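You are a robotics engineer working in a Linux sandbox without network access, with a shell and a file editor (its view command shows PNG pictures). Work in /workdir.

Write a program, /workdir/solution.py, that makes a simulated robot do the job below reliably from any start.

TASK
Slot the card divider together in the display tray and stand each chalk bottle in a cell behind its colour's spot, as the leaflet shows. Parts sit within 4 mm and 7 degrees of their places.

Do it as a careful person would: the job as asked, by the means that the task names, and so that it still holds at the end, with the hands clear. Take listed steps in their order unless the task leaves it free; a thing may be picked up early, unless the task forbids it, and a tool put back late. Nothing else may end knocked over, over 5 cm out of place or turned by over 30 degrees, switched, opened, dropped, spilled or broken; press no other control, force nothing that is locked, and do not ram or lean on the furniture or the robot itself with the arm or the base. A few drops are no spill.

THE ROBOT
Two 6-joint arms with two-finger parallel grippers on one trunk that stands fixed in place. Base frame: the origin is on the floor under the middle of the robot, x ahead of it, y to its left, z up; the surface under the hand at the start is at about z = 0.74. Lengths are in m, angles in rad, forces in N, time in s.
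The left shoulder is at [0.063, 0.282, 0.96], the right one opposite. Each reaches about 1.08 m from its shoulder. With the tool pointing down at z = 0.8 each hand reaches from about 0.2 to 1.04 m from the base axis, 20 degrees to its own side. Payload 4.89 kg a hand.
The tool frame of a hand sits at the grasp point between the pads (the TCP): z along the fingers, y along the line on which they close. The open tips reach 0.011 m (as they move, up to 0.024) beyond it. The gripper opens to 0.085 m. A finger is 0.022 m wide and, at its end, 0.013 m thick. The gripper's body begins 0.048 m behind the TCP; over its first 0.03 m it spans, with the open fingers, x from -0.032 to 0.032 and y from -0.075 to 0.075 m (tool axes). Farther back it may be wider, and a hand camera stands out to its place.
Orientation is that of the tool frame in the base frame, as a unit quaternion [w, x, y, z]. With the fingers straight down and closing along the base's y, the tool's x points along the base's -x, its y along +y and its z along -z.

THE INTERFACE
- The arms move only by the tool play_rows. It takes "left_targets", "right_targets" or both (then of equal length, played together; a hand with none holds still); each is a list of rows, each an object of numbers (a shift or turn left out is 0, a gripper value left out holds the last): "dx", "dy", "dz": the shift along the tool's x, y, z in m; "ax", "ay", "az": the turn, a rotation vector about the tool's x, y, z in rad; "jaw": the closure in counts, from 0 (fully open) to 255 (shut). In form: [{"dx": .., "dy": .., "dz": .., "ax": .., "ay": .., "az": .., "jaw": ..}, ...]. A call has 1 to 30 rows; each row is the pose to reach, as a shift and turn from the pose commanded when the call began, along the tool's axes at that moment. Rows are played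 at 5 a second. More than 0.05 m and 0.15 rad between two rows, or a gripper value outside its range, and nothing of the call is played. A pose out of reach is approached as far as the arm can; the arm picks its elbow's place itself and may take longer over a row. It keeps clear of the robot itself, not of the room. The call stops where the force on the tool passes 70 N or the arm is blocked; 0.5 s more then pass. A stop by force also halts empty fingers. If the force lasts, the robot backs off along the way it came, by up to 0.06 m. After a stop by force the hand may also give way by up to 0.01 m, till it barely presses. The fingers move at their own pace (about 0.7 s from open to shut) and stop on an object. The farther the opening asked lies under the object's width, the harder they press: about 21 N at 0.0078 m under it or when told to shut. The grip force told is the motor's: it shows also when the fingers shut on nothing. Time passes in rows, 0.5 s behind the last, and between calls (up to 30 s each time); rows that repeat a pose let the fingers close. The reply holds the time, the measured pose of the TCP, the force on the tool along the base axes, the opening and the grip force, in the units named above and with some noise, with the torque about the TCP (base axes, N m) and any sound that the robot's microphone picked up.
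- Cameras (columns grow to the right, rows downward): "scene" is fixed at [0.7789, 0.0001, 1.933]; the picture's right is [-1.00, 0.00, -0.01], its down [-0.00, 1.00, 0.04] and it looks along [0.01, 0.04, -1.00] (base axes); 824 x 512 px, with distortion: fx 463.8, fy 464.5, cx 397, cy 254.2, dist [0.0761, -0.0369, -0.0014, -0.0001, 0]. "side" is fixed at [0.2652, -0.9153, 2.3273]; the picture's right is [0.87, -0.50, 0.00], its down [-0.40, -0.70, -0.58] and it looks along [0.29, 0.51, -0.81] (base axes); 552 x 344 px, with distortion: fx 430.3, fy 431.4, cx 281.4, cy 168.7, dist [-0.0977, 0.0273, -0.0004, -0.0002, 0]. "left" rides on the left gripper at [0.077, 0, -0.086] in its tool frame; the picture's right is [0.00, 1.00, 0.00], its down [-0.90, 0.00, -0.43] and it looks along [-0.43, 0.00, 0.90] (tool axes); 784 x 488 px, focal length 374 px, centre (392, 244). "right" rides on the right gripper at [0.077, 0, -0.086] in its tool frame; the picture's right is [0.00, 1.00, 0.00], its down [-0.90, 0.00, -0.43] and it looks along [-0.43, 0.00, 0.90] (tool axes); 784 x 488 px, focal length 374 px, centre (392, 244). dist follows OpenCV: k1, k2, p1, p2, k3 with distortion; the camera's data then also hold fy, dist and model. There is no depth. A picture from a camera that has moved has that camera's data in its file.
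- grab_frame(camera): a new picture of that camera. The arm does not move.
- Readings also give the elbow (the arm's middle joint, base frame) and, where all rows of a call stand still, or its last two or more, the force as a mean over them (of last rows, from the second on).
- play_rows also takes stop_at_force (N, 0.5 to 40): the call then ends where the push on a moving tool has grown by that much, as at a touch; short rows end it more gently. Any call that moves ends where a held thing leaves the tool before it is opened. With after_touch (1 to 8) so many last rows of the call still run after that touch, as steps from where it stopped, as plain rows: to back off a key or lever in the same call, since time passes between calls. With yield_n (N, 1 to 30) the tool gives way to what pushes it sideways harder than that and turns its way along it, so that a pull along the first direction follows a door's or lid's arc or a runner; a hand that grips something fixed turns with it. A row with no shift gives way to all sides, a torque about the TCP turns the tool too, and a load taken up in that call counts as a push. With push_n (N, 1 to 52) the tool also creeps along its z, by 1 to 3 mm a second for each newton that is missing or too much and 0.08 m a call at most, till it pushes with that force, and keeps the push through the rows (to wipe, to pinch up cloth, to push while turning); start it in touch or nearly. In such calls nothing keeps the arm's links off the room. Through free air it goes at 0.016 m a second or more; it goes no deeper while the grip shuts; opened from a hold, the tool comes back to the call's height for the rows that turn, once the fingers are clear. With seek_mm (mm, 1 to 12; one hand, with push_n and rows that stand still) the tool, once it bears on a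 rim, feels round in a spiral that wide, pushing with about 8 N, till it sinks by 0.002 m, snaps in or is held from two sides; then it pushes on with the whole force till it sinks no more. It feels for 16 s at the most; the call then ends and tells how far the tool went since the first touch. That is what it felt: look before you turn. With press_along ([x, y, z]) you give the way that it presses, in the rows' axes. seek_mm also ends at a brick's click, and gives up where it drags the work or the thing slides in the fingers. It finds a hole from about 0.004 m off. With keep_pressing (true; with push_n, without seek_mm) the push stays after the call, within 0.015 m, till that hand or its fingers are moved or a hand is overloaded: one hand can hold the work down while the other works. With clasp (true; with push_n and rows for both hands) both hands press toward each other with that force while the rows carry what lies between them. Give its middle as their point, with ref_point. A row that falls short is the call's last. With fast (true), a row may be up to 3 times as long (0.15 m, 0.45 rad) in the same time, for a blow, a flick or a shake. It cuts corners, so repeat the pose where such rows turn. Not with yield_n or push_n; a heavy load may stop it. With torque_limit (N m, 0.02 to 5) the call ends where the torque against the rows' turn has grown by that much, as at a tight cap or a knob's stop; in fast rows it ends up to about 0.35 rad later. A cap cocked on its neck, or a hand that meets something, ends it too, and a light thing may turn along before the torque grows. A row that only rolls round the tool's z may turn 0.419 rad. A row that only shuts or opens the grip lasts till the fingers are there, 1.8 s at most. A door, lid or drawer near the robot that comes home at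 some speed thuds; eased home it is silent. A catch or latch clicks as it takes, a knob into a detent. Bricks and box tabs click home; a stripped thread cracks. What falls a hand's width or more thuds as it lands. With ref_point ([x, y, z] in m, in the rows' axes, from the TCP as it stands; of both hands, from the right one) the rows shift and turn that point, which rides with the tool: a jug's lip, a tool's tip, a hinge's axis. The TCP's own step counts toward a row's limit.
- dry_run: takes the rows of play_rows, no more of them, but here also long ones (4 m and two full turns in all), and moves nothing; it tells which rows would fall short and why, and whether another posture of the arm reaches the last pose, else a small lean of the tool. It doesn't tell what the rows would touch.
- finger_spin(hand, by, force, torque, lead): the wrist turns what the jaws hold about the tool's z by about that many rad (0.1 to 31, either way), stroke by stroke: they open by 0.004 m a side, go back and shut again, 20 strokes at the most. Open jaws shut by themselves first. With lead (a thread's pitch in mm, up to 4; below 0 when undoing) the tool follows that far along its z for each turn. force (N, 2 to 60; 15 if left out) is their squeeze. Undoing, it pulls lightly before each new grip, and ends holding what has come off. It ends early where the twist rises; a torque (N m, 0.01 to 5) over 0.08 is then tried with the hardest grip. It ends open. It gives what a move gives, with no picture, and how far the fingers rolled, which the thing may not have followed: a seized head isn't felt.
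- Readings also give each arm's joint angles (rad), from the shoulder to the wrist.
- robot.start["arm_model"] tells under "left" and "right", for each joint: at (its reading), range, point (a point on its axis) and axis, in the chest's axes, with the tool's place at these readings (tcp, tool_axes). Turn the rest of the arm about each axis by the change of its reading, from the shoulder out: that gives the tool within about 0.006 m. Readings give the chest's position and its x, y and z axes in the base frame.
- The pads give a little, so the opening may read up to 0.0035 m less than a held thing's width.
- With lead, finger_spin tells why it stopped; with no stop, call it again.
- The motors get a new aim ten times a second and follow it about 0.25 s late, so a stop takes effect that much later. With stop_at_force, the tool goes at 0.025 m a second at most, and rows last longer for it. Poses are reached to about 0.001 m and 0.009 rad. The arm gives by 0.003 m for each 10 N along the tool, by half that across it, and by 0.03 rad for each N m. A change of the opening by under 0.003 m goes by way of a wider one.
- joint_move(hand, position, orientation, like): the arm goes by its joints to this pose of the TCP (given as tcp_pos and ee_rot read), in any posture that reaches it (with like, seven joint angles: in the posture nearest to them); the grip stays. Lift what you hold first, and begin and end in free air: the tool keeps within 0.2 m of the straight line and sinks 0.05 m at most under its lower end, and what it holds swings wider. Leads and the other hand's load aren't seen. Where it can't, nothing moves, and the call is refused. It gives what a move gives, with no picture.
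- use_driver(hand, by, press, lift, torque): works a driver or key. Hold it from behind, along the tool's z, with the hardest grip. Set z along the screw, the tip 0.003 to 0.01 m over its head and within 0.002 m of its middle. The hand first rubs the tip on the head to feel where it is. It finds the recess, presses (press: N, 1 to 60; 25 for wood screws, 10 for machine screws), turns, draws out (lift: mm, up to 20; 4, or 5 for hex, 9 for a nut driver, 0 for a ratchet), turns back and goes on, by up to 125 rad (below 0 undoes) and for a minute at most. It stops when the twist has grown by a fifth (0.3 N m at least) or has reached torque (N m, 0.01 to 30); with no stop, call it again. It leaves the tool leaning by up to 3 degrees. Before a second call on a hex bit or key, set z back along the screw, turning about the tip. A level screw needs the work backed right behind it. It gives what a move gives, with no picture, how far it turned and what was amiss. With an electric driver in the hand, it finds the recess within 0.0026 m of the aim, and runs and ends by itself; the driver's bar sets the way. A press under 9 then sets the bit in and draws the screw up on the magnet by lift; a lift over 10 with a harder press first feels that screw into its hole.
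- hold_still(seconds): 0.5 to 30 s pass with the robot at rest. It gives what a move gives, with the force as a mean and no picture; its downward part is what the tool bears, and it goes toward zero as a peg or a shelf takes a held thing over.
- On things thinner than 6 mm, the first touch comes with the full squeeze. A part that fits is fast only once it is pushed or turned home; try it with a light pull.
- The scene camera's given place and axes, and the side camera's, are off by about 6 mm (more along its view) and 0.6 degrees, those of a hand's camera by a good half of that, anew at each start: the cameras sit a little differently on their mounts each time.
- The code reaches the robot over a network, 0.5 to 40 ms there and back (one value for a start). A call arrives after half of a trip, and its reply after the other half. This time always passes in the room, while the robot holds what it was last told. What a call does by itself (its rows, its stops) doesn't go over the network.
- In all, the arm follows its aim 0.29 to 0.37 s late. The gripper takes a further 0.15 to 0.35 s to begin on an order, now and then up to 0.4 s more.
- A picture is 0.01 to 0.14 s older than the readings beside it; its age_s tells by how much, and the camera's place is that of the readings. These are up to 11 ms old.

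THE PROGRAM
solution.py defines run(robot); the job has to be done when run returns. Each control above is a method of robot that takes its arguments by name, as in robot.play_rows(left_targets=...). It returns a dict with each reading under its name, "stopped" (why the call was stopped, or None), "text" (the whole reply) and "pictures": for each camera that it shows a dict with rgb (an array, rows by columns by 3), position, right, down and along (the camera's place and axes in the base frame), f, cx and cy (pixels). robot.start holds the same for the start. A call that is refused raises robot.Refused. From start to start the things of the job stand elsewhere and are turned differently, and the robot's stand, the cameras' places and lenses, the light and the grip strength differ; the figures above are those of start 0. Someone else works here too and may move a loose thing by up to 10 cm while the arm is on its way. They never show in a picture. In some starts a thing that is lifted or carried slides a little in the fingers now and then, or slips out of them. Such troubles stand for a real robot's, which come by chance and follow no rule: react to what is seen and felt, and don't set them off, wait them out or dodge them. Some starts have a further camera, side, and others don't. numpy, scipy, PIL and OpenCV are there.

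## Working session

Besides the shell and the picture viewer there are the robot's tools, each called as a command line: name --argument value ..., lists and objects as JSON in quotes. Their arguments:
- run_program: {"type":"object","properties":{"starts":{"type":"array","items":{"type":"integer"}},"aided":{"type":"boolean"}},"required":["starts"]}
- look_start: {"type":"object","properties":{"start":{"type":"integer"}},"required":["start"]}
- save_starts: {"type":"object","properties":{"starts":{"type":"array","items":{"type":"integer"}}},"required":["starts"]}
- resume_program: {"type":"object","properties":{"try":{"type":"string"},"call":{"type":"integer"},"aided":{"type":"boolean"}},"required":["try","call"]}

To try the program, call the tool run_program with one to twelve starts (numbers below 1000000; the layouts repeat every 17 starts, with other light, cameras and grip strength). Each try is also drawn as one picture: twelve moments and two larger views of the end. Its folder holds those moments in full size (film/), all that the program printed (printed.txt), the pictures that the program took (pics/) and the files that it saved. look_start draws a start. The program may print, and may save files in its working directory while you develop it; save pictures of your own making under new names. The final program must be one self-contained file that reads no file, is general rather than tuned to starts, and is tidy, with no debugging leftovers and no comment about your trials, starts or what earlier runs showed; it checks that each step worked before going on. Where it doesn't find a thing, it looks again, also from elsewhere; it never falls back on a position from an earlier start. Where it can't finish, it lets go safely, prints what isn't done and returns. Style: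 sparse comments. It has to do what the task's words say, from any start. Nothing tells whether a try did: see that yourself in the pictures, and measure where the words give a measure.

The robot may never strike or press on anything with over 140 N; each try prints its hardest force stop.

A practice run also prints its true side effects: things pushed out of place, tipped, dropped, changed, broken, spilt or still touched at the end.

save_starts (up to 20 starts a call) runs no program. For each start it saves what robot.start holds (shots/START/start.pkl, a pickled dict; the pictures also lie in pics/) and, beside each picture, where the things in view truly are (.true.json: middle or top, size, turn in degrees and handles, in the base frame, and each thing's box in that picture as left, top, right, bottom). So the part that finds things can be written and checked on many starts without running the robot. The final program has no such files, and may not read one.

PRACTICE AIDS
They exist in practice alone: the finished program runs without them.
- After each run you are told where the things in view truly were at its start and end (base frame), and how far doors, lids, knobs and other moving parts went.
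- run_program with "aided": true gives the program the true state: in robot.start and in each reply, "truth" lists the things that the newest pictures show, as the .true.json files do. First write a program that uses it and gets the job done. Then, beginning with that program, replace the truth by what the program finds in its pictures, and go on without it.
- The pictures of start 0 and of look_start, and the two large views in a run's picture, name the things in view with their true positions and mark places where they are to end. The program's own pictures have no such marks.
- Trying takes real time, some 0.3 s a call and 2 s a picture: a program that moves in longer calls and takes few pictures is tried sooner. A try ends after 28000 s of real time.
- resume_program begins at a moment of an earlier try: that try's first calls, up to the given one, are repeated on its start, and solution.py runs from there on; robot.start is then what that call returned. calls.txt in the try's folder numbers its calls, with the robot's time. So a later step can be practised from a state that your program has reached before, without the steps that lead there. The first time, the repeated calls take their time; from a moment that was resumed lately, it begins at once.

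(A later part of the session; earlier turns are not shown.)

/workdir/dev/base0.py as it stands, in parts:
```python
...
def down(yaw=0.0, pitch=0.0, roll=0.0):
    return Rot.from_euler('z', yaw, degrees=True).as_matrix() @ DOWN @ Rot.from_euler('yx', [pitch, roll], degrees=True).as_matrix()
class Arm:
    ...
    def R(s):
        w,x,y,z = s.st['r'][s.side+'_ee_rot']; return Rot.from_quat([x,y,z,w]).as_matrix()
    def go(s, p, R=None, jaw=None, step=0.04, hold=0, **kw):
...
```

run_program --starts '[0]' --aided true

```text
start 0: the program ran to its end; ended at 161 s after 105 calls; force stops 0; side effects: none; picture: runs/003_start0/film.png
truly, at the start (base frame, m): long divider strip middle [0.95, 0.401, 0.783], turned -74.0 degrees; short divider strip middle [0.791, 0.357, 0.783], turned -74.0 degrees; short divider strip middle [0.844, 0.372, 0.783], turned -74.0 degrees; short divider strip middle [0.897, 0.387, 0.783], turned -74.0 degrees; red chalk bottle middle [0.751, -0.365, 0.795], turned 135.0 degrees; red chalk bottle middle [0.617, -0.384, 0.795], turned -5.0 degrees; yellow chalk bottle middle [0.646, -0.158, 0.795], turned -86.0 degrees; yellow chalk bottle middle [0.963, -0.206, 0.795], turned -125.0 degrees; blue chalk bottle middle [0.875, -0.09, 0.795], turned 41.0 degrees; blue chalk bottle middle [0.819, -0.276, 0.795], turned 127.0 degrees; green chalk bottle middle [0.751, -0.159, 0.795], turned -50.0 degrees; green chalk bottle middle [0.66, -0.237, 0.795], turned -16.0 degrees; display tray middle [0.74, 0.05, 0.775], turned -90.0 degrees; grooved block middle [0.871, 0.379, 0.752], turned -74.0 degrees
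truly, at the end (base frame, m): long divider strip middle [0.725, 0.05, 0.751], turned -90.0 degrees; short divider strip middle [0.74, 0.011, 0.754], turned 179.0 degrees; short divider strip middle [0.74, -0.03, 0.782], turned 180.0 degrees; short divider strip middle [0.74, 0.118, 0.754], turned 180.0 degrees; red chalk bottle middle [0.751, -0.365, 0.795], turned 135.0 degrees; red chalk bottle middle [0.617, -0.384, 0.795], turned -5.0 degrees; yellow chalk bottle middle [0.646, -0.158, 0.795], turned -86.0 degrees; yellow chalk bottle middle [0.963, -0.206, 0.795], turned -125.0 degrees; blue chalk bottle middle [0.875, -0.09, 0.795], turned 41.0 degrees; blue chalk bottle middle [0.819, -0.276, 0.795], turned 127.0 degrees; green chalk bottle middle [0.751, -0.159, 0.795], turned -50.0 degrees; green chalk bottle middle [0.66, -0.237, 0.795], turned -16.0 degrees; display tray middle [0.74, 0.05, 0.775], turned -90.0 degrees; grooved block middle [0.871, 0.379, 0.752], turned -74.0 degrees; leaflet middle [1.115, -0.042, 0.873], turned -88.0 degrees
.0024 -0.0032  0.0039]
   settle 2 [ 0.67 -0.19  0.4 ] [ 0.0052  0.0036 -0.0045]
at strip 136.8 [0.9035 0.3616 0.8197] [-0.1, -1.0, 0.8] [-0.02, 0.01, 0.02] 0.0321 None []
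  jaw 255 0.0031 16.2 [0.8, 0.2, 0.4] None
lifted 140.8 [0.9042 0.362  0.9202] [-0.2, -0.8, -0.2] [-0.01, -0.03, 0.01] 0.0029 None []
   settle 0 [ 1.6 -0.7 -0.8] [0.006 0.002 0.004]
   settle 1 [ 0.7 -0.1  0.7] [-0.006  0.002 -0.004]
   settle 2 [-0.4 -0.1 -0.6] [-0.006 -0.008  0.004]
   T long divider strip [0.725, 0.05, 0.751] -90.0 90 [0.75, 0.753]
   T short divider strip [0.74, 0.011, 0.754] 179.0 90 [0.753, 0.756]
   T short divider strip [0.74, -0.03, 0.782] 180.0 45 [0.756, 0.808]
   T short divider strip [0.74, 0.102, 0.86] -180.0 0 [0.825, 0.895]
down 152.2 [0.7135 0.1033 0.8704] [0.1, 0.3, 0.3] [0.02, 0.01, 0.02] 0.0029 None []
down 154.2 [0.7145 0.1029 0.8497] [0.4, 0.2, 0.9] [0.02, 0.02, -0.02] 0.0029 None []
down 155.8 [0.7144 0.1031 0.8354] [0.2, 0.4, 0.8] [0.02, 0.01, -0.01] 0.0029 None []
down 157.7 [0.7142 0.1027 0.8245] [-0.2, -1.0, 0.7] [-0.03, -0.08, 0.0] 0.0029 stopped in row 7 (left hand): the force on the tool changed by as much as was asked; the commanded pose now lies on the row's line, as far along as the tool got []
clock: 157.7
left_tcp_pos: [0.7142, 0.1027, 0.8245]
left_ee_rot: [0.001, -0.002, 1.0, 0.002]
left_force: [-0.2, -1.0, 0.7]
left_moment: [-0.03, -0.08, 0.0]
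left_grip_width: 0.0029
left_gripper_force: 15.7
left_joint angles: [0.267, 0.731, 0.0, 1.405, 2.136, 1.574, 0.271]
left_elbow: [0.3305, 0.3418, 1.275]
right_tcp_pos: [0.6392, -0.1997, 1.0001]
right_ee_rot: [-0.001, -0.382, 0.924, 0.002]
right_force: [1.2, -0.3, -0.4]
right_moment: [-0.02, -0.01, 0.03]
right_grip_width: 0.0856
right_gripper_force: 0.1
right_joint angles: [0.143, 0.318, 0.0, 1.567, 1.881, 1.566, -0.641]
right_elbow: [0.1866, -0.3951, 1.3643]
left joints allow a turn about the tool's z of: [3.316, -2.793]
chest position: [0.0, -0.0001, 0.9599]
chest axes: [[1.0, 0.0, 0.0], [0.0, 1.0, 0.0], [0.0, 0.0, 1.0]]
stopped in row 7 (left hand): the force on the tool changed by as much as was asked; the commanded pose now lies on the row's line, as far along as the tool got
  jaw 200 0.0181 0.0 [0.0, -0.4, 0.0] None
   T long divider strip [0.725, 0.05, 0.751] -90.0 90 [0.75, 0.753]
   T short divider strip [0.74, 0.011, 0.754] 179.0 90 [0.753, 0.756]
   T short divider strip [0.74, -0.03, 0.782] 180.0 45 [0.756, 0.807]
   T short divider strip [0.74, 0.118, 0.754] 180.0 90 [0.753, 0.756]
```

```bash
cd /workdir; grep -v -E '^(left_|right_|chest|clock|left joints)' runs/003_start0/printed.txt | cut -c1-170 | head -80
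```

```text
  jaw 40 0.0724 0.0 [-0.2, 0.4, -0.7] None
  jaw 80 0.0586 0.1 [0.5, 0.2, -0.3] None
  jaw 120 0.0454 0.0 [-0.3, -0.5, 0.6] None
  jaw 160 0.0325 0.1 [0.1, 0.2, 1.2] None
  jaw 200 0.018 0.0 [0.3, -0.2, -0.8] None
  jaw 220 0.0111 0.1 [1.0, 0.8, -0.2] None
  jaw 240 0.0054 0.1 [0.7, 0.1, -0.5] None
  jaw 255 0.0001 16.6 [-0.1, -0.1, 0.4] None
  jaw 160 0.0322 0.1 [0.0, 1.1, 0.0] None
   settle 0 [ 0.7 -0.9 -1. ] [-0.0052  0.0064  0.0027]
   settle 1 [-0.3 -1.1  1. ] [ 0.0032 -0.0024 -0.0045]
   settle 2 [-0.2  1.   0.2] [ 0.0032 -0.0024  0.0039]
at strip 27.6 [0.9503 0.4011 0.819 ] [-0.1, 0.2, 0.3] [-0.01, -0.01, 0.02] 0.0322 None []
  jaw 255 0.0027 16.1 [0.2, 0.8, 0.7] None
lifted 31.7 [0.9511 0.4008 0.92  ] [-0.6, 0.1, 0.1] [-0.01, 0.0, 0.0] 0.0027 None []
   T long divider strip [0.951, 0.401, 0.884] -74.0 1 [0.847, 0.92]
   settle 0 [ 1.5 -1.7  0.5] [ 0.0014  0.0014 -0.    ]
   settle 1 [0.1 0.4 0.2] [ 0.0014  0.0014 -0.    ]
   settle 2 [-0.3 -0.4 -0.6] [ 0.0014  0.0014 -0.    ]
   T long divider strip [0.741, 0.05, 0.848] -90.0 0 [0.813, 0.884]
in 44.3 [0.7403 0.0501 0.8303] [-0.6, 0.7, -0.2] [-0.03, 0.02, -0.02] 0.0027 None []
   settle 0 [-0.3 -0.1 -0.3] [ 0.0014  0.0014 -0.    ]
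   settle 1 [-0.8  0.2  0.5] [-0.0085 -0.0057 -0.    ]
   settle 2 [-0.6  0.2 -0.7] [ 0.      0.0028 -0.    ]
floor 51.0 [0.7388 0.05   0.821 ] [0.3, -0.3, 1.0] [-0.07, -0.02, 0.06] 0.0031 stopped in row 12 (left hand): the force on the tool changed by as much as was asked; the c
stopped in row 12 (left hand): the force on the tool changed by as much as was asked; the commanded pose now lies on the row's line, as far along as the tool got
   T long divider strip [0.739, 0.05, 0.785] -90.0 0 [0.75, 0.82]
  jaw 225 0.0101 0.0 [1.1, -0.1, 0.0] None
   T long divider strip [0.737, 0.05, 0.785] -90.0 3 [0.75, 0.82]
  jaw 180 0.0249 0.0 [0.5, -0.4, -0.3] None
   T long divider strip [0.714, 0.05, 0.776] -90.0 45 [0.75, 0.802]
   settle 0 [ 0.77  1.81 -1.3 ] [ 0.0064  0.0052 -0.0017]
   settle 1 [-0.23  0.11  0.1 ] [-0.0024 -0.0032 -0.0017]
   settle 2 [-0.13  0.11  0.  ] [-0.0024 -0.0032 -0.0017]
at strip 66.1 [0.7985 0.3315 0.8203] [-0.4, 0.0, -0.8] [-0.02, 0.05, 0.0] 0.0319 None []
  jaw 255 0.0027 16.1 [-0.4, 0.5, -0.1] None
lifted 69.9 [0.7975 0.3325 0.9199] [0.0, 0.3, 0.2] [-0.03, -0.01, -0.03] 0.0027 None []
   settle 0 [-0.6 -0.1  0.2] [-0.004  0.006 -0.002]
   settle 1 [-0.7 -0.1 -0.7] [-0.004 -0.004 -0.002]
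   settle 2 [-0.2  0.6 -0.4] [0.004 0.002 0.004]
   T long divider strip [0.714, 0.05, 0.776] -90.0 45 [0.75, 0.802]
   T short divider strip [0.741, 0.05, 0.861] 180.0 0 [0.825, 0.896]
   T short divider strip [0.844, 0.372, 0.783] -74.0 0 [0.748, 0.818]
   T short divider strip [0.897, 0.387, 0.783] -74.0 0 [0.748, 0.818]
down 81.5 [0.7133 0.0502 0.8698] [1.3, 0.3, -0.1] [-0.02, 0.0, 0.02] 0.0027 None []
down 83.5 [0.7144 0.0495 0.8495] [-0.2, 0.4, -0.5] [0.04, 0.0, 0.02] 0.0027 None []
down 85.2 [0.7126 0.0503 0.8353] [0.1, 0.4, 1.4] [-0.02, -0.03, -0.03] 0.0027 None []
down 86.8 [0.7141 0.0503 0.8247] [-0.4, -0.4, 1.2] [0.01, 0.01, 0.02] 0.0027 stopped in row 6 (left hand): the force on the tool changed by as much as was asked; the comm
stopped in row 6 (left hand): the force on the tool changed by as much as was asked; the commanded pose now lies on the row's line, as far along as the tool got
  jaw 200 0.018 0.1 [-0.2, -0.2, 0.3] None
   T long divider strip [0.725, 0.05, 0.751] -90.0 90 [0.75, 0.753]
   T short divider strip [0.74, 0.011, 0.754] 179.0 90 [0.753, 0.756]
   T short divider strip [0.844, 0.372, 0.783] -74.0 0 [0.748, 0.818]
   T short divider strip [0.897, 0.387, 0.783] -74.0 0 [0.748, 0.818]
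   settle 0 [-0.43 -1.49 -1.2 ] [0.0028 0.0004 0.0027]
   settle 1 [-0.53 -0.09 -0.4 ] [-0.006   0.002   0.0027]
   settle 2 [0.47 0.91 0.8 ] [ 0.004   0.002  -0.0045]
at strip 101.2 [0.8527 0.3474 0.8204] [0.3, -0.2, 0.0] [0.0, 0.03, 0.0] 0.0322 None []
  jaw 255 0.0028 16.5 [-0.9, -0.2, -0.4] None
lifted 105.3 [0.8501 0.3465 0.9193] [0.8, 0.1, 0.3] [0.0, 0.01, 0.02] 0.0028 None []
   settle 0 [ 0.3  0.3 -0.2] [-0.002  0.     0.004]
   settle 1 [ 0.3  0.1 -0.3] [ 0.008  0.    -0.004]
   settle 2 [-0.4  0.3 -0.1] [-0.002  0.    -0.006]
   T long divider strip [0.725, 0.05, 0.751] -90.0 90 [0.75, 0.753]
   T short divider strip [0.74, 0.011, 0.754] 179.0 90 [0.753, 0.756]
   T short divider strip [0.74, -0.003, 0.86] 180.0 0 [0.824, 0.895]
   T short divider strip [0.898, 0.387, 0.783] -74.0 0 [0.748, 0.818]
down 117.1 [ 0.7142 -0.0029  0.8694] [0.3, 0.8, -0.1] [-0.04, 0.0, 0.02] 0.0028 None []
down 119.1 [ 0.7139 -0.0029  0.8505] [0.4, 0.9, -0.6] [-0.01, -0.02, 0.05] 0.0028 None []
down 120.9 [ 0.7138 -0.0029  0.8347] [0.6, 0.4, -0.2] [0.01, -0.03, -0.03] 0.0028 None []
down 122.3 [ 0.7138 -0.0038  0.828 ] [0.2, 0.6, 0.4] [0.03, -0.04, 0.01] 0.0028 stopped in row 5 (left hand): the force on the tool changed by as much as was asked; the c
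stopped in row 5 (left hand): the force on the tool changed by as much as was asked; the commanded pose now lies on the row's line, as far along as the tool got
  jaw 200 0.018 0.1 [0.3, -0.1, 0.3] None
   T long divider strip [0.725, 0.05, 0.751] -90.0 90 [0.75, 0.753]
   T short divider strip [0.74, 0.011, 0.754] 179.0 90 [0.753, 0.756]
   T short divider strip [0.74, -0.03, 0.782] 180.0 45 [0.756, 0.808]
   T short divider strip [0.898, 0.387, 0.783] -74.0 0 [0.748, 0.818]
   settle 0 [-0.13  0.01  0.4 ] [-0.0036  0.0052  0.0027]
   settle 1 [-0.33  0.21 -0.7 ] [-0.0024 -0.0032  0.0039]
   settle 2 [ 0.67 -0.19  0.4 ] [ 0.0052  0.0036 -0.0045]
```

View /workdir/runs/003_start0/film.png

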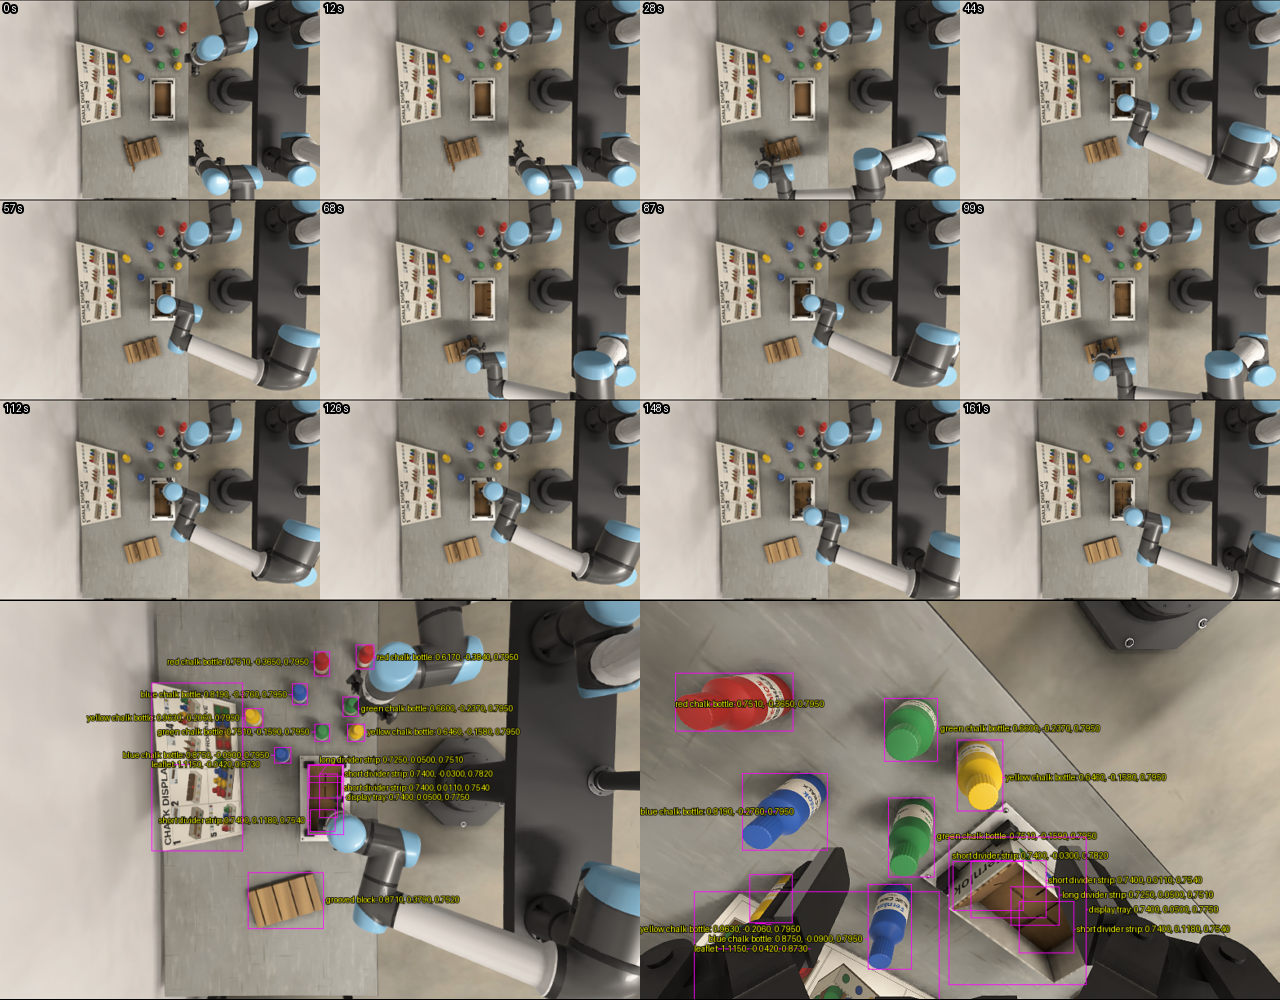

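```bash
cd /workdir; cat dev/base0.py > solution.py; cat >> solution.py <<'E'
def run(robot):
    st={'r':robot.start}
    L,Rr=Arm(robot,'left',st),Arm(robot,'right',st)
    Rr.go([0.65,-0.3,1.05])
    p0=np.array([0.74,0.10,0.95]); R0=down(0)
    L.go(p0,R0,hold=3)
    def rep(tag):
        print(tag, np.round((L.p-p0)*1000,1), np.round(Rot.from_matrix(L.R@R0.T).as_rotvec()*1000,0), st['r']['left_joint angles'])
    rep('arr')
    for i in range(3):
        st['r']=robot.hold_still(seconds=1); rep('hold')
    for i in range(5):
        st['r']=robot.play_rows(left_targets=[{}]*2); rep('zero')
    for i in range(12):
        st['r']=robot.play_rows(left_targets=[{'dx':-0.0002}]*2); rep('x+0.2')
    for i in range(12):
        st['r']=robot.play_rows(left_targets=[{'dz':0.001}]*2); rep('z-1')
    for i in range(6):
        st['r']=robot.play_rows(left_targets=[{'dz':0.005}]*2); rep('z-5')
    for i in range(6):
        st['r']=robot.play_rows(left_targets=[{'dz':0.001}]*1,stop_at_force=5); rep('z-1 sf')
    for i in range(6):
        st['r']=robot.play_rows(left_targets=[{'jaw':100+20*i}]*1); rep('jaw')
    for i in range(4):
        st['r']=robot.play_rows(right_targets=[{'dz':-0.01}]*1); rep('other')
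    # two hands near each other
    L.go([0.74,0.129,0.92],down(-90),jaw=230)
    for y in (-0.12,-0.06,-0.029,-0.01,0.01):
        r=Rr.go([0.74,y,0.92],down(90),jaw=230,hold=2); print(y,Rr.p,r['stopped'], r['text'].split('\n')[-1], r['right_force'])
        if r['stopped']: break
    robot.grab_frame(camera='scene'); robot.grab_frame(camera='side')
    Rr.go([0.74,-0.029,0.92],down(90),hold=2)
    L.go([0.714,0.25,0.92],down(0))
    for y in (0.15,0.103,0.08,0.05):
        r=L.go([0.714,y,0.92],down(0),hold=2); print(y,L.p,r['stopped'], r['text'].split('\n')[-1], r['left_force'])
        if y==0.103: robot.grab_frame(camera='scene'); robot.grab_frame(camera='side')
        if r['stopped']: break
E
```

```text
(no output)
```

run_program --starts '[0]'

```text
start 0: the program ran to its end; ended at 82 s after 72 calls; force stops 0; side effects: none; picture: runs/004_start0/film.png
truly, at the start (base frame, m): long divider strip middle [0.95, 0.401, 0.783], turned -74.0 degrees; short divider strip middle [0.791, 0.357, 0.783], turned -74.0 degrees; short divider strip middle [0.844, 0.372, 0.783], turned -74.0 degrees; short divider strip middle [0.897, 0.387, 0.783], turned -74.0 degrees; red chalk bottle middle [0.751, -0.365, 0.795], turned 135.0 degrees; red chalk bottle middle [0.617, -0.384, 0.795], turned -5.0 degrees; yellow chalk bottle middle [0.646, -0.158, 0.795], turned -86.0 degrees; yellow chalk bottle middle [0.963, -0.206, 0.795], turned -125.0 degrees; blue chalk bottle middle [0.875, -0.09, 0.795], turned 41.0 degrees; blue chalk bottle middle [0.819, -0.276, 0.795], turned 127.0 degrees; green chalk bottle middle [0.751, -0.159, 0.795], turned -50.0 degrees; green chalk bottle middle [0.66, -0.237, 0.795], turned -16.0 degrees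; display tray middle [0.74, 0.05, 0.775], turned -90.0 degrees; grooved block middle [0.871, 0.379, 0.752], turned -74.0 degrees
truly, at the end (base frame, m): long divider strip middle [0.95, 0.401, 0.783], turned -74.0 degrees; short divider strip middle [0.791, 0.357, 0.783], turned -74.0 degrees; short divider strip middle [0.844, 0.372, 0.783], turned -74.0 degrees; short divider strip middle [0.897, 0.387, 0.783], turned -74.0 degrees; red chalk bottle middle [0.751, -0.365, 0.795], turned 135.0 degrees; red chalk bottle middle [0.617, -0.384, 0.795], turned -5.0 degrees; yellow chalk bottle middle [0.646, -0.158, 0.795], turned -86.0 degrees; yellow chalk bottle middle [0.963, -0.206, 0.795], turned -125.0 degrees; blue chalk bottle middle [0.875, -0.09, 0.795], turned 41.0 degrees; blue chalk bottle middle [0.819, -0.276, 0.795], turned 127.0 degrees; green chalk bottle middle [0.751, -0.159, 0.795], turned -50.0 degrees; green chalk bottle middle [0.66, -0.237, 0.795], turned -16.0 degrees; display tray middle [0.74, 0.05, 0.775], turned -90.0 degrees; leaflet middle [1.115, -0.042, 0.873], turned -88.0 degrees; grooved block middle [0.871, 0.379, 0.752], turned -74.0 degrees
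0.695, 0.0, 1.216, 1.911, 1.571, 0.26]
z-5 [  2.3  -0.6 -41.3] [0. 0. 0.] [0.26, 0.7, 0.0, 1.222, 1.922, 1.571, 0.26]
z-1 sf [  2.4  -0.6 -41.2] [0. 0. 0.] [0.26, 0.7, 0.0, 1.222, 1.922, 1.571, 0.26]
z-1 sf [  3.2   0.9 -43.4] [0. 0. 0.] [0.258, 0.702, 0.0, 1.222, 1.925, 1.571, 0.258]
z-1 sf [  2.4  -0.2 -44.4] [0. 0. 0.] [0.26, 0.702, 0.0, 1.225, 1.929, 1.571, 0.26]
z-1 sf [  2.5  -0.4 -45.2] [0. 0. 0.] [0.26, 0.703, 0.0, 1.227, 1.93, 1.571, 0.26]
z-1 sf [  2.6  -0.3 -46.2] [0. 0. 0.] [0.26, 0.703, 0.0, 1.227, 1.932, 1.571, 0.26]
z-1 sf [  2.7  -0.4 -47.3] [0. 0. 0.] [0.26, 0.705, 0.0, 1.229, 1.934, 1.571, 0.26]
jaw [  2.4  -0.4 -48.3] [0. 0. 0.] [0.26, 0.705, 0.0, 1.229, 1.936, 1.571, 0.26]
jaw [  2.4  -0.4 -48.3] [0. 0. 0.] [0.26, 0.705, 0.0, 1.229, 1.936, 1.571, 0.26]
jaw [  2.4  -0.4 -48.3] [0. 0. 0.] [0.26, 0.705, 0.0, 1.229, 1.936, 1.571, 0.26]
jaw [  2.4  -0.4 -48.2] [0. 0. 0.] [0.26, 0.705, 0.0, 1.229, 1.936, 1.571, 0.26]
jaw [  2.4  -0.4 -48.2] [0. 0. 0.] [0.26, 0.705, 0.0, 1.229, 1.936, 1.571, 0.26]
jaw [  2.4  -0.4 -48.2] [0. 0. 0.] [0.26, 0.705, 0.0, 1.229, 1.936, 1.571, 0.26]
other [  2.4  -0.4 -48.2] [0. 0. 0.] [0.26, 0.705, 0.0, 1.229, 1.936, 1.571, 0.26]
other [  2.4  -0.5 -48.2] [0. 0. 0.] [0.26, 0.705, 0.0, 1.229, 1.936, 1.571, 0.26]
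other [  2.4  -0.5 -48.2] [0. 0. 0.] [0.26, 0.705, 0.0, 1.229, 1.936, 1.571, 0.26]
other [  2.4  -0.5 -48.2] [0. 0. 0.] [0.26, 0.705, 0.0, 1.229, 1.936, 1.571, 0.26]
-0.12 [ 0.7416 -0.1199  0.9192] None chest axes: [[1.0, 0.0, 0.0], [0.0, 1.0, 0.0], [0.0, 0.0, 1.0]] [0.1, 0.2, 0.3]
-0.06 [ 0.7406 -0.0601  0.9208] None chest axes: [[1.0, 0.0, 0.0], [0.0, 1.0, 0.0], [0.0, 0.0, 1.0]] [-0.5, 0.3, -0.8]
-0.029 [ 0.7398 -0.0297  0.9196] None chest axes: [[1.0, 0.0, 0.0], [0.0, 1.0, 0.0], [0.0, 0.0, 1.0]] [-0.7, -0.3, -0.5]
-0.01 [ 0.7398 -0.01    0.9205] None chest axes: [[1.0, 0.0, 0.0], [0.0, 1.0, 0.0], [0.0, 0.0, 1.0]] [0.4, -0.5, 0.1]
0.01 [0.7405 0.0104 0.9205] None chest axes: [[1.0, 0.0, -0.0001], [0.0, 1.0, 0.0], [0.0001, 0.0, 1.0]] [0.3, 0.2, 0.7]
0.15 [0.712  0.1506 0.9202] None chest axes: [[1.0, 0.0, 0.0], [0.0, 1.0, 0.0], [0.0, 0.0, 1.0]] [-0.4, 0.3, -0.4]
0.103 [0.7157 0.1028 0.9198] None chest axes: [[1.0, 0.0, 0.0], [0.0, 1.0, 0.0], [0.0, 0.0, 1.0]] [-0.8, 0.5, 1.0]
0.08 [0.7134 0.0807 0.9213] None chest axes: [[1.0, 0.0, 0.0], [0.0, 1.0, 0.0], [0.0, 0.0, 1.0]] [-0.1, -0.5, 0.8]
0.05 [0.7157 0.0601 0.9204] None chest axes: [[1.0, 0.0, 0.0], [0.0, 1.0, 0.0001], [0.0, -0.0001, 1.0]] [0.9, 16.0, 1.4]
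```

```bash
cd /workdir; cat runs/004*/printed.txt | cut -c1-330
```

```text
arr [-1.   0.5 -1. ] [0. 0. 0.] [0.26, 0.66, 0.0, 1.182, 1.841, 1.571, 0.26]
hold [-1.   0.6 -1.3] [0. 0. 0.] [0.26, 0.66, 0.0, 1.182, 1.841, 1.571, 0.26]
hold [-1.   0.6 -1.2] [0. 0. 0.] [0.26, 0.66, 0.0, 1.182, 1.841, 1.571, 0.26]
hold [-1.   0.6 -1.2] [0. 0. 0.] [0.26, 0.66, 0.0, 1.182, 1.841, 1.571, 0.26]
zero [-1.   0.6 -1.3] [0. 0. 0.] [0.26, 0.66, 0.0, 1.182, 1.841, 1.571, 0.26]
zero [-1.   0.6 -1.3] [0. 0. 0.] [0.26, 0.66, 0.0, 1.182, 1.841, 1.571, 0.26]
zero [-1.   0.6 -1.2] [0. 0. 0.] [0.26, 0.66, 0.0, 1.182, 1.841, 1.571, 0.26]
zero [-1.   0.6 -1.3] [0. 0. 0.] [0.26, 0.66, 0.0, 1.182, 1.841, 1.571, 0.26]
zero [-1.   0.6 -1.3] [0. 0. 0.] [0.26, 0.66, 0.0, 1.182, 1.841, 1.571, 0.26]
x+0.2 [ 0.   0.5 -1.3] [0. 0. 0.] [0.26, 0.661, 0.0, 1.178, 1.841, 1.571, 0.26]
x+0.2 [ 0.2  0.6 -0.2] [0. 0. 0.] [0.26, 0.661, 0.0, 1.176, 1.838, 1.571, 0.26]
x+0.2 [ 0.2  0.6 -0.2] [0. 0. 0.] [0.26, 0.661, 0.0, 1.176, 1.838, 1.571, 0.26]
x+0.2 [ 0.2  0.6 -0.2] [0. 0. 0.] [0.26, 0.661, 0.0, 1.176, 1.838, 1.571, 0.26]
x+0.2 [ 0.2  0.6 -0.2] [0. 0. 0.] [0.26, 0.661, 0.0, 1.176, 1.838, 1.571, 0.26]
x+0.2 [ 0.2  0.6 -0.2] [0. 0. 0.] [0.26, 0.661, 0.0, 1.176, 1.838, 1.571, 0.26]
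x+0.2 [ 0.9  0.3 -0.3] [0. 0. 0.] [0.26, 0.663, 0.0, 1.173, 1.836, 1.571, 0.26]
x+0.2 [ 0.8 -0.6 -0.1] [0. 0. 0.] [0.262, 0.665, 0.0, 1.171, 1.836, 1.571, 0.26]
x+0.2 [ 0.8 -0.6 -0.1] [0. 0. 0.] [0.262, 0.665, 0.0, 1.171, 1.836, 1.571, 0.26]
x+0.2 [ 1.6  0.2 -0.1] [0. 0. 0.] [0.26, 0.665, 0.0, 1.169, 1.834, 1.571, 0.258]
x+0.2 [2.4 0.2 0.1] [0. 0. 0.] [0.26, 0.668, 0.0, 1.166, 1.833, 1.571, 0.258]
x+0.2 [2.4 0.1 0.2] [0. 0. 0.] [0.26, 0.667, 0.0, 1.166, 1.833, 1.571, 0.258]
z-1 [ 2.5 -0.2 -0.5] [0. 0. 0.] [0.26, 0.668, 0.0, 1.168, 1.836, 1.571, 0.258]
z-1 [ 1.5  0.  -1.7] [0. 0. 0.] [0.26, 0.667, 0.0, 1.173, 1.84, 1.571, 0.26]
z-1 [ 1.5 -0.1 -2.9] [0. 0. 0.] [0.26, 0.667, 0.0, 1.175, 1.841, 1.571, 0.26]
z-1 [ 1.5  0.  -3.8] [0. 0. 0.] [0.26, 0.668, 0.0, 1.176, 1.843, 1.571, 0.26]
z-1 [ 1.4  0.  -5. ] [0. 0. 0.] [0.26, 0.668, 0.0, 1.176, 1.847, 1.571, 0.26]
z-1 [ 2.8 -0.3 -6.1] [0. 0. 0.] [0.26, 0.672, 0.0, 1.175, 1.847, 1.571, 0.258]
z-1 [ 2.4 -0.1 -7.1] [0. 0. 0.] [0.26, 0.672, 0.0, 1.176, 1.848, 1.571, 0.26]
z-1 [ 2.5 -0.1 -8. ] [0. 0. 0.] [0.26, 0.674, 0.0, 1.178, 1.852, 1.571, 0.26]
z-1 [ 2.5 -0.3 -8.9] [0. 0. 0.] [0.26, 0.674, 0.0, 1.18, 1.854, 1.571, 0.26]
z-1 [ 2.5 -0.3 -8.9] [0. 0. 0.] [0.26, 0.674, 0.0, 1.18, 1.854, 1.571, 0.26]
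z-1 [ 2.4  0.8 -9.9] [0. 0. 0.] [0.258, 0.674, 0.0, 1.183, 1.857, 1.571, 0.258]
z-1 [  2.1  -0.3 -11.8] [0. 0. 0.] [0.26, 0.675, 0.0, 1.183, 1.859, 1.571, 0.26]
z-5 [  2.4  -0.4 -16.9] [0. 0. 0.] [0.26, 0.679, 0.0, 1.19, 1.871, 1.571, 0.26]
z-5 [  2.3  -0.4 -22. ] [0. 0. 0.] [0.26, 0.684, 0.0, 1.197, 1.881, 1.571, 0.26]
z-5 [  2.5  -0.4 -27.1] [0. 0. 0.] [0.26, 0.688, 0.0, 1.204, 1.892, 1.571, 0.26]
z-5 [  2.5  -0.3 -32.1] [0. 0. 0.] [0.26, 0.691, 0.0, 1.211, 1.902, 1.571, 0.26]
z-5 [  2.5  -0.4 -36.2] [0. 0. 0.] [0.26, 0.695, 0.0, 1.216, 1.911, 1.571, 0.26]
z-5 [  2.3  -0.6 -41.3] [0. 0. 0.] [0.26, 0.7, 0.0, 1.222, 1.922, 1.571, 0.26]
z-1 sf [  2.4  -0.6 -41.2] [0. 0. 0.] [0.26, 0.7, 0.0, 1.222, 1.922, 1.571, 0.26]
z-1 sf [  3.2   0.9 -43.4] [0. 0. 0.] [0.258, 0.702, 0.0, 1.222, 1.925, 1.571, 0.258]
z-1 sf [  2.4  -0.2 -44.4] [0. 0. 0.] [0.26, 0.702, 0.0, 1.225, 1.929, 1.571, 0.26]
z-1 sf [  2.5  -0.4 -45.2] [0. 0. 0.] [0.26, 0.703, 0.0, 1.227, 1.93, 1.571, 0.26]
z-1 sf [  2.6  -0.3 -46.2] [0. 0. 0.] [0.26, 0.703, 0.0, 1.227, 1.932, 1.571, 0.26]
z-1 sf [  2.7  -0.4 -47.3] [0. 0. 0.] [0.26, 0.705, 0.0, 1.229, 1.934, 1.571, 0.26]
jaw [  2.4  -0.4 -48.3] [0. 0. 0.] [0.26, 0.705, 0.0, 1.229, 1.936, 1.571, 0.26]
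jaw [  2.4  -0.4 -48.3] [0. 0. 0.] [0.26, 0.705, 0.0, 1.229, 1.936, 1.571, 0.26]
jaw [  2.4  -0.4 -48.3] [0. 0. 0.] [0.26, 0.705, 0.0, 1.229, 1.936, 1.571, 0.26]
jaw [  2.4  -0.4 -48.2] [0. 0. 0.] [0.26, 0.705, 0.0, 1.229, 1.936, 1.571, 0.26]
jaw [  2.4  -0.4 -48.2] [0. 0. 0.] [0.26, 0.705, 0.0, 1.229, 1.936, 1.571, 0.26]
jaw [  2.4  -0.4 -48.2] [0. 0. 0.] [0.26, 0.705, 0.0, 1.229, 1.936, 1.571, 0.26]
other [  2.4  -0.4 -48.2] [0. 0. 0.] [0.26, 0.705, 0.0, 1.229, 1.936, 1.571, 0.26]
other [  2.4  -0.5 -48.2] [0. 0. 0.] [0.26, 0.705, 0.0, 1.229, 1.936, 1.571, 0.26]
other [  2.4  -0.5 -48.2] [0. 0. 0.] [0.26, 0.705, 0.0, 1.229, 1.936, 1.571, 0.26]
other [  2.4  -0.5 -48.2] [0. 0. 0.] [0.26, 0.705, 0.0, 1.229, 1.936, 1.571, 0.26]
-0.12 [ 0.7416 -0.1199  0.9192] None chest axes: [[1.0, 0.0, 0.0], [0.0, 1.0, 0.0], [0.0, 0.0, 1.0]] [0.1, 0.2, 0.3]
-0.06 [ 0.7406 -0.0601  0.9208] None chest axes: [[1.0, 0.0, 0.0], [0.0, 1.0, 0.0], [0.0, 0.0, 1.0]] [-0.5, 0.3, -0.8]
-0.029 [ 0.7398 -0.0297  0.9196] None chest axes: [[1.0, 0.0, 0.0], [0.0, 1.0, 0.0], [0.0, 0.0, 1.0]] [-0.7, -0.3, -0.5]
-0.01 [ 0.7398 -0.01    0.9205] None chest axes: [[1.0, 0.0, 0.0], [0.0, 1.0, 0.0], [0.0, 0.0, 1.0]] [0.4, -0.5, 0.1]
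0.01 [0.7405 0.0104 0.9205] None chest axes: [[1.0, 0.0, -0.0001], [0.0, 1.0, 0.0], [0.0001, 0.0, 1.0]] [0.3, 0.2, 0.7]
0.15 [0.712  0.1506 0.9202] None chest axes: [[1.0, 0.0, 0.0], [0.0, 1.0, 0.0], [0.0, 0.0, 1.0]] [-0.4, 0.3, -0.4]
0.103 [0.7157 0.1028 0.9198] None chest axes: [[1.0, 0.0, 0.0], [0.0, 1.0, 0.0], [0.0, 0.0, 1.0]] [-0.8, 0.5, 1.0]
0.08 [0.7134 0.0807 0.9213] None chest axes: [[1.0, 0.0, 0.0], [0.0, 1.0, 0.0], [0.0, 0.0, 1.0]] [-0.1, -0.5, 0.8]
0.05 [0.7157 0.0601 0.9204] None chest axes: [[1.0, 0.0, 0.0], [0.0, 1.0, 0.0001], [0.0, -0.0001, 1.0]] [0.9, 16.0, 1.4]
```

```bash
cd /workdir; cat > dev/base1.py <<'E'
import numpy as np, cv2, pickle
from scipy.spatial.transform import Rotation as Rot
UP = np.array([0.0, 0.0, 1.0])
def rot(v): return Rot.from_rotvec(v).as_matrix()
def rotvec(R): return Rot.from_matrix(R).as_rotvec()
def down(yaw=0.0, pitch=0.0, roll=0.0):
    return rot(UP*np.radians(yaw)) @ np.diag([-1.0, 1.0, -1.0]) @ Rot.from_euler('yx', [pitch, roll], degrees=True).as_matrix()
def counts(w): return float(np.clip((0.0855-w)/0.0855*255,0,255))
class Hand:
    def __init__(s, robot, side, st):
        s.robot, s.side, s.st = robot, side, st
        s.ap, s.aR = s.p, s.R
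    @property
    def p(s): return np.array(s.st['r'][s.side+'_tcp_pos'])
    @property
    def R(s):
        w,x,y,z = s.st['r'][s.side+'_ee_rot']; return Rot.from_quat([x,y,z,w]).as_matrix()
    @property
    def width(s): return s.st['r'][s.side+'_grip_width']
    def go(s, p, R=None, jaw=None, step=0.035, hold=1, **kw):
        p=np.array(p,float); R = s.aR if R is None else R
        while True:
            d = s.aR.T@(p-s.ap); a = rotvec(s.aR.T@R)
            n = int(max(1, np.ceil(np.linalg.norm(d)/step), np.ceil(np.linalg.norm(a)/0.13)))
            m=min(n,30-hold)
            rows=[dict(zip(['dx','dy','dz','ax','ay','az'], map(float,np.r_[d,a]*k/n))) for k in range(1,m+1)]
            if m==n: rows+= [dict(rows[-1]) for _ in range(hold)]
            if jaw is not None:
                for r in rows: r['jaw']=counts(jaw)
            r = s.robot.play_rows(**{s.side+'_targets':rows}, **kw); s.st['r']=r
            if r['stopped']:
                if 'as much as was asked' in r['stopped']:
                    u=(p-s.ap)/np.linalg.norm(p-s.ap); s.ap=s.ap+u*((s.p-s.ap)@u)
                else:
                    print('STOP',r['stopped']); s.ap,s.aR=s.p,s.R
                return r
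            s.ap=s.ap+s.aR@d*m/n; s.aR=s.aR@rot(a*m/n)
            if m==n:
                if hold and np.linalg.norm(d)>0.005 and np.linalg.norm(s.st['r'][s.side+'_force'])<2.5:
                    s.ap=s.ap+0.2*(s.p-s.ap); s.aR=s.aR@rot(0.2*rotvec(s.aR.T@s.R))
                return r
    def jaw(s, w):
        r=s.robot.play_rows(**{s.side+'_targets':[{'jaw':counts(w)}]*2}); s.st['r']=r
        return r
    def look(s, name=None):
        r=s.robot.grab_frame(camera=s.side)
        if name: pickle.dump(r, open(name+'.pkl','wb'))
        return r
    def rep(s,tag=''):
        r=s.st['r']; extra=[l for l in r['text'].split('\n') if not l.startswith(('left','right','chest','clock','stopped'))]
        print(tag, r['clock'], s.p, 'F',r[s.side+'_force'], 'w',r[s.side+'_grip_width'], r[s.side+'_gripper_force'], (r['stopped'] or '')[:60], extra)
def tr(r,name):
    return [t for t in r['truth'] if name in t['name']]
def near(r,name,p):
    c=tr(r,name)
    return min(c,key=lambda t:np.linalg.norm(np.array(t['centre'])-p)) if c else None
E
cat dev/base1.py > solution.py; cat >> solution.py <<'E'
def run(robot):
    st={'r':robot.start}
    L,Rr=Hand(robot,'left',st),Hand(robot,'right',st)
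    T=robot.start
    tray=np.array(tr(T,'tray')[0]['centre'])
    def held(h,name,tag):
        t=near(st['r'],name,h.p)
        if t is None: print('   ',tag,'not in truth'); return
        print('   ',tag,st['r']['clock'],t['name'][:6],'rel',np.round(h.R.T@(np.array(t['centre'])-h.p)*1000,1),'at',t['centre'],t['yaw'],t['tilt'],'w',h.width)
    def hover(h,name,c,off,dyaw,z,jaw):
        for i in range(3):
            t=near(st['r'],name,c) or dict(centre=c,yaw=-90); c=np.array(t['centre']); R=down(t['yaw']+dyaw if dyaw is not None else 0); g=c+R[:,0]*off
            h.go([g[0],g[1],z],R,jaw=jaw)
            t=near(st['r'],name,c) or t
            if np.linalg.norm(np.array(t['centre'])-c)<0.002: return g,R
            print('MOVED',name,c,t['centre'],t['yaw'],st['r']['clock'])
    Rr.go([tray[0],tray[1]-0.25,0.98], down(90),jaw=0.02)
    lg=tr(T,'long')[0]
    g,R=hover(L,'long',np.array(lg['centre']),0.075,0,0.93,0.03)
    L.go([g[0],g[1],0.820],R,step=0.02); L.jaw(0); L.rep('grip'); held(L,'long','gripped')
    L.go([g[0],g[1],0.91],R,step=0.02); held(L,'long','lifted')
    R=down(-90); g=tray+[0,0.075,0]
    L.go([g[0],g[1],0.90],R); held(L,'long','over')
    L.go([g[0],g[1],0.828],R,step=0.006,stop_at_force=5); L.rep('in')
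    L.go([g[0],g[1],0.815],R,step=0.001,stop_at_force=3); L.rep('floor'); held(L,'long','floor')
    R=down(90); g=tray+[0,-0.079,0]
    Rr.go([g[0],g[1],0.90],R); Rr.go([g[0],g[1],0.822],R,step=0.015); Rr.jaw(0); Rr.rep('hold'); L.rep('L')
    L.jaw(0.015); L.go(L.ap+[0,0,0.1]); held(Rr,'long','held')
    for k in [1,-1,0]:
        shorts=[t for t in tr(st['r'],'short') if np.linalg.norm(np.array(t['centre'][:2])-tray[:2])>0.1]
        if not shorts: L.go([0.75,0.3,1.0],down(0)); shorts=[t for t in tr(L.look(),'short') if np.linalg.norm(np.array(t['centre'][:2])-tray[:2])>0.1]
        if not shorts: continue
        t=shorts[0]
        g,R=hover(L,'short',np.array(t['centre']),0.026,0,0.92,0.03)
        L.go([g[0],g[1],0.820],R,step=0.02); L.jaw(0); L.rep('grip'); held(L,'short','gripped')
        L.go([g[0],g[1],0.91],R,step=0.02); held(L,'short','lifted')
        R=down(0); g=tray+[0,k*0.053,0]+R[:,0]*0.026
        if k==1: L.go([g[0],g[1]+0.08,0.91],R)
        L.go([g[0],g[1],0.90],R); held(L,'short','over')
        for z in (0.86,0.84,0.828,0.815):
            r=L.go([g[0],g[1],z],R,step=0.003,stop_at_force=5); L.rep('down')
            if r['stopped']: break
        L.jaw(0.012); L.go(L.ap+[0,0,0.09],step=0.015)
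        if k==1:
            Rr.jaw(0.015); Rr.go(Rr.ap+[0,0,0.1],step=0.02); Rr.go([tray[0],tray[1]-0.3,0.98])
        for t in tr(st['r'],'strip'): print('   T',t['name'][:5],t['centre'],t['yaw'],t['tilt'])
    L.go([0.65,0.40,1.02],down(0))
    Rr.go([0.66,-0.3,1.05],down(0)); Rr.look(); st['r']['truth']=robot.grab_frame(camera='scene')['truth']
    for row in (1,-1):
        for col,name in enumerate(['red','yellow','blue','green']):
            bs=[t for t in tr(st['r'],name) if abs(t['centre'][1]-tray[1])>0.11 or abs(t['centre'][0]-tray[0])>0.06]
            if not bs: print('none',name); continue
            g,R=hover(Rr,name,np.array(bs[0]['centre']),0,None,0.98,0.05)
            Rr.go([g[0],g[1],0.852],R,step=0.02); Rr.jaw(0); Rr.rep('grip'); held(Rr,name,'gripped')
            Rr.go([g[0],g[1],0.99],R,step=0.025); held(Rr,name,'lifted')
            g=tray+[row*0.0265,(1.5-col)*0.053,0]
            Rr.go([g[0],g[1],0.99],R); held(Rr,name,'over')
            Rr.go([g[0],g[1],0.94],R); held(Rr,name,'over2')
            r=Rr.go([g[0],g[1],0.868],R,step=0.005,stop_at_force=5); Rr.rep('in')
            if not r['stopped']: r=Rr.go([g[0],g[1],0.855],R,step=0.002,stop_at_force=3); Rr.rep('floor')
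            Rr.jaw(0.038); Rr.go([g[0],g[1],0.98],step=0.02); held(Rr,name,'left')
    Rr.go([tray[0]+0.02,tray[1],0.98]); Rr.look()
E
```

```text
(no output)
```

run_program --starts '[0]' --aided true

```text
start 0: the program ran to its end; ended at 284 s after 134 calls; force stops 0; side effects: dt red0 on the floor; picture: runs/005_start0/film.png
truly, at the start (base frame, m): long divider strip middle [0.95, 0.401, 0.783], turned -74.0 degrees; short divider strip middle [0.791, 0.357, 0.783], turned -74.0 degrees; short divider strip middle [0.844, 0.372, 0.783], turned -74.0 degrees; short divider strip middle [0.897, 0.387, 0.783], turned -74.0 degrees; red chalk bottle middle [0.751, -0.365, 0.795], turned 135.0 degrees; red chalk bottle middle [0.617, -0.384, 0.795], turned -5.0 degrees; yellow chalk bottle middle [0.646, -0.158, 0.795], turned -86.0 degrees; yellow chalk bottle middle [0.963, -0.206, 0.795], turned -125.0 degrees; blue chalk bottle middle [0.875, -0.09, 0.795], turned 41.0 degrees; blue chalk bottle middle [0.819, -0.276, 0.795], turned 127.0 degrees; green chalk bottle middle [0.751, -0.159, 0.795], turned -50.0 degrees; green chalk bottle middle [0.66, -0.237, 0.795], turned -16.0 degrees; display tray middle [0.74, 0.05, 0.775], turned -90.0 degrees; grooved block middle [0.871, 0.379, 0.752], turned -74.0 degrees
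truly, at the end (base frame, m): long divider strip middle [0.741, 0.049, 0.785], turned -90.0 degrees; short divider strip middle [0.741, 0.102, 0.785], turned 13.0 degrees; short divider strip middle [0.741, -0.004, 0.785], turned -8.0 degrees; short divider strip middle [0.742, 0.05, 0.785], turned 0.0 degrees; red chalk bottle middle [0.081, 0.519, 0.022], turned -75.0 degrees; red chalk bottle middle [0.617, -0.384, 0.795], turned -5.0 degrees; yellow chalk bottle middle [0.769, 0.084, 0.805], turned -23.0 degrees; yellow chalk bottle middle [0.963, -0.206, 0.795], turned -125.0 degrees; blue chalk bottle middle [0.769, 0.019, 0.805], turned 35.0 degrees; blue chalk bottle middle [0.821, -0.251, 0.795], turned 114.0 degrees; green chalk bottle middle [0.77, -0.032, 0.805], turned -46.0 degrees; green chalk bottle middle [0.66, -0.237, 0.795], turned -15.0 degrees; display tray middle [0.741, 0.05, 0.775], turned -90.0 degrees; grooved block middle [0.871, 0.379, 0.752], turned -74.0 degrees; leaflet middle [1.115, -0.042, 0.873], turned -88.0 degrees
-425.7  112.2] at [0.617, -0.384, 0.795] -5.0 0 w 0.0
in 211.0 [0.7938 0.0582 0.8442] F [0.2, -0.2, 1.1] w 0.0 16.6  []
floor 212.3 [0.7926 0.0608 0.8436] F [1.5, 0.3, 0.3] w 0.0 16.7 stopped in row 4 (right hand): the force on the tool changed []
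    left 215.9 red ch rel [ 113.1 -502.   136.3] at [0.617, -0.384, 0.795] -5.0 0 w 0.0378
grip 222.4 [ 0.9205 -0.1472  0.8214] F [-0.2, -0.4, 0.6] w 0.0 16.7  []
    gripped 222.4 yellow rel [-42.  -59.2  26.4] at [0.963, -0.206, 0.795] -125.0 0 w 0.0
    lifted 224.0 yellow rel [-37.9 -50.4 126.1] at [0.963, -0.206, 0.795] -125.0 0 w 0.0
    over 227.1 yellow rel [-85.2 -32.4 131.2] at [0.769, 0.084, 0.805] -23.0 0 w 0.0
    over2 228.3 yellow rel [-79.2 -24.7  90.2] at [0.769, 0.084, 0.805] -23.0 0 w 0.0
in 231.3 [0.6947 0.1037 0.8437] F [0.9, 1.4, 1.4] w 0.0 16.4 stopped in row 13 (right hand): the force on the tool change []
    left 235.2 yellow rel [-75.9 -22.5 170. ] at [0.769, 0.084, 0.805] -23.0 0 w 0.0382
grip 246.3 [ 0.8064 -0.2561  0.8504] F [-0.3, 0.3, 4.1] w 0.0538 6.0  []
    gripped 246.3 blue c rel [-13.6  -4.8  51.4] at [0.82, -0.261, 0.799] 126.0 15 w 0.0538
STOP stopped in row 3 (right hand): the held thing left the tool; the commanded pose is now the measured one
    lifted 247.3 blue c rel [-14.6   5.9  81.8] at [0.821, -0.251, 0.795] 114.0 0 w 0.0132
    over 250.2 blue c rel [-55.7  -6.3 185.7] at [0.769, 0.019, 0.805] 35.0 0 w 0.0001
    over2 251.4 blue c rel [-57.4  -4.1 134.3] at [0.769, 0.019, 0.805] 35.0 0 w 0.0001
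in 255.2 [0.7132 0.0239 0.8676] F [1.0, -0.3, -0.7] w 0.0001 15.3  []
floor 257.4 [0.7139 0.0235 0.8551] F [-0.1, 0.1, -0.4] w 0.0001 15.3  []
    left 261.3 blue c rel [-56.   -4.7 174.9] at [0.769, 0.019, 0.805] 35.0 0 w 0.038
grip 267.6 [ 0.6602 -0.2369  0.8526] F [0.5, 0.3, -0.9] w 0.0269 21.1  []
    gripped 267.6 green  rel [ 0.2 -0.1 56.6] at [0.66, -0.237, 0.796] -16.0 0 w 0.0269
STOP stopped in row 7 (right hand): the held thing left the tool; the commanded pose is now the measured one
    lifted 269.4 green  rel [  0.   -0.6 178.4] at [0.66, -0.237, 0.795] -15.0 0 w 0.0
    over 271.7 green  rel [-57.6  -2.5 185.5] at [0.77, -0.032, 0.805] -46.0 0 w 0.0
    over2 272.9 green  rel [-54.9  -2.2 135.8] at [0.77, -0.032, 0.805] -46.0 0 w 0.0
in 276.7 [ 0.7137 -0.0299  0.8683] F [0.4, -0.3, 0.8] w 0.0 17.1  []
floor 278.9 [ 0.7136 -0.029   0.8555] F [0.5, 0.3, 0.0] w 0.0 17.3  []
    left 282.8 green  rel [-57.5  -3.4 174.8] at [0.77, -0.032, 0.805] -46.0 0 w 0.0383
```

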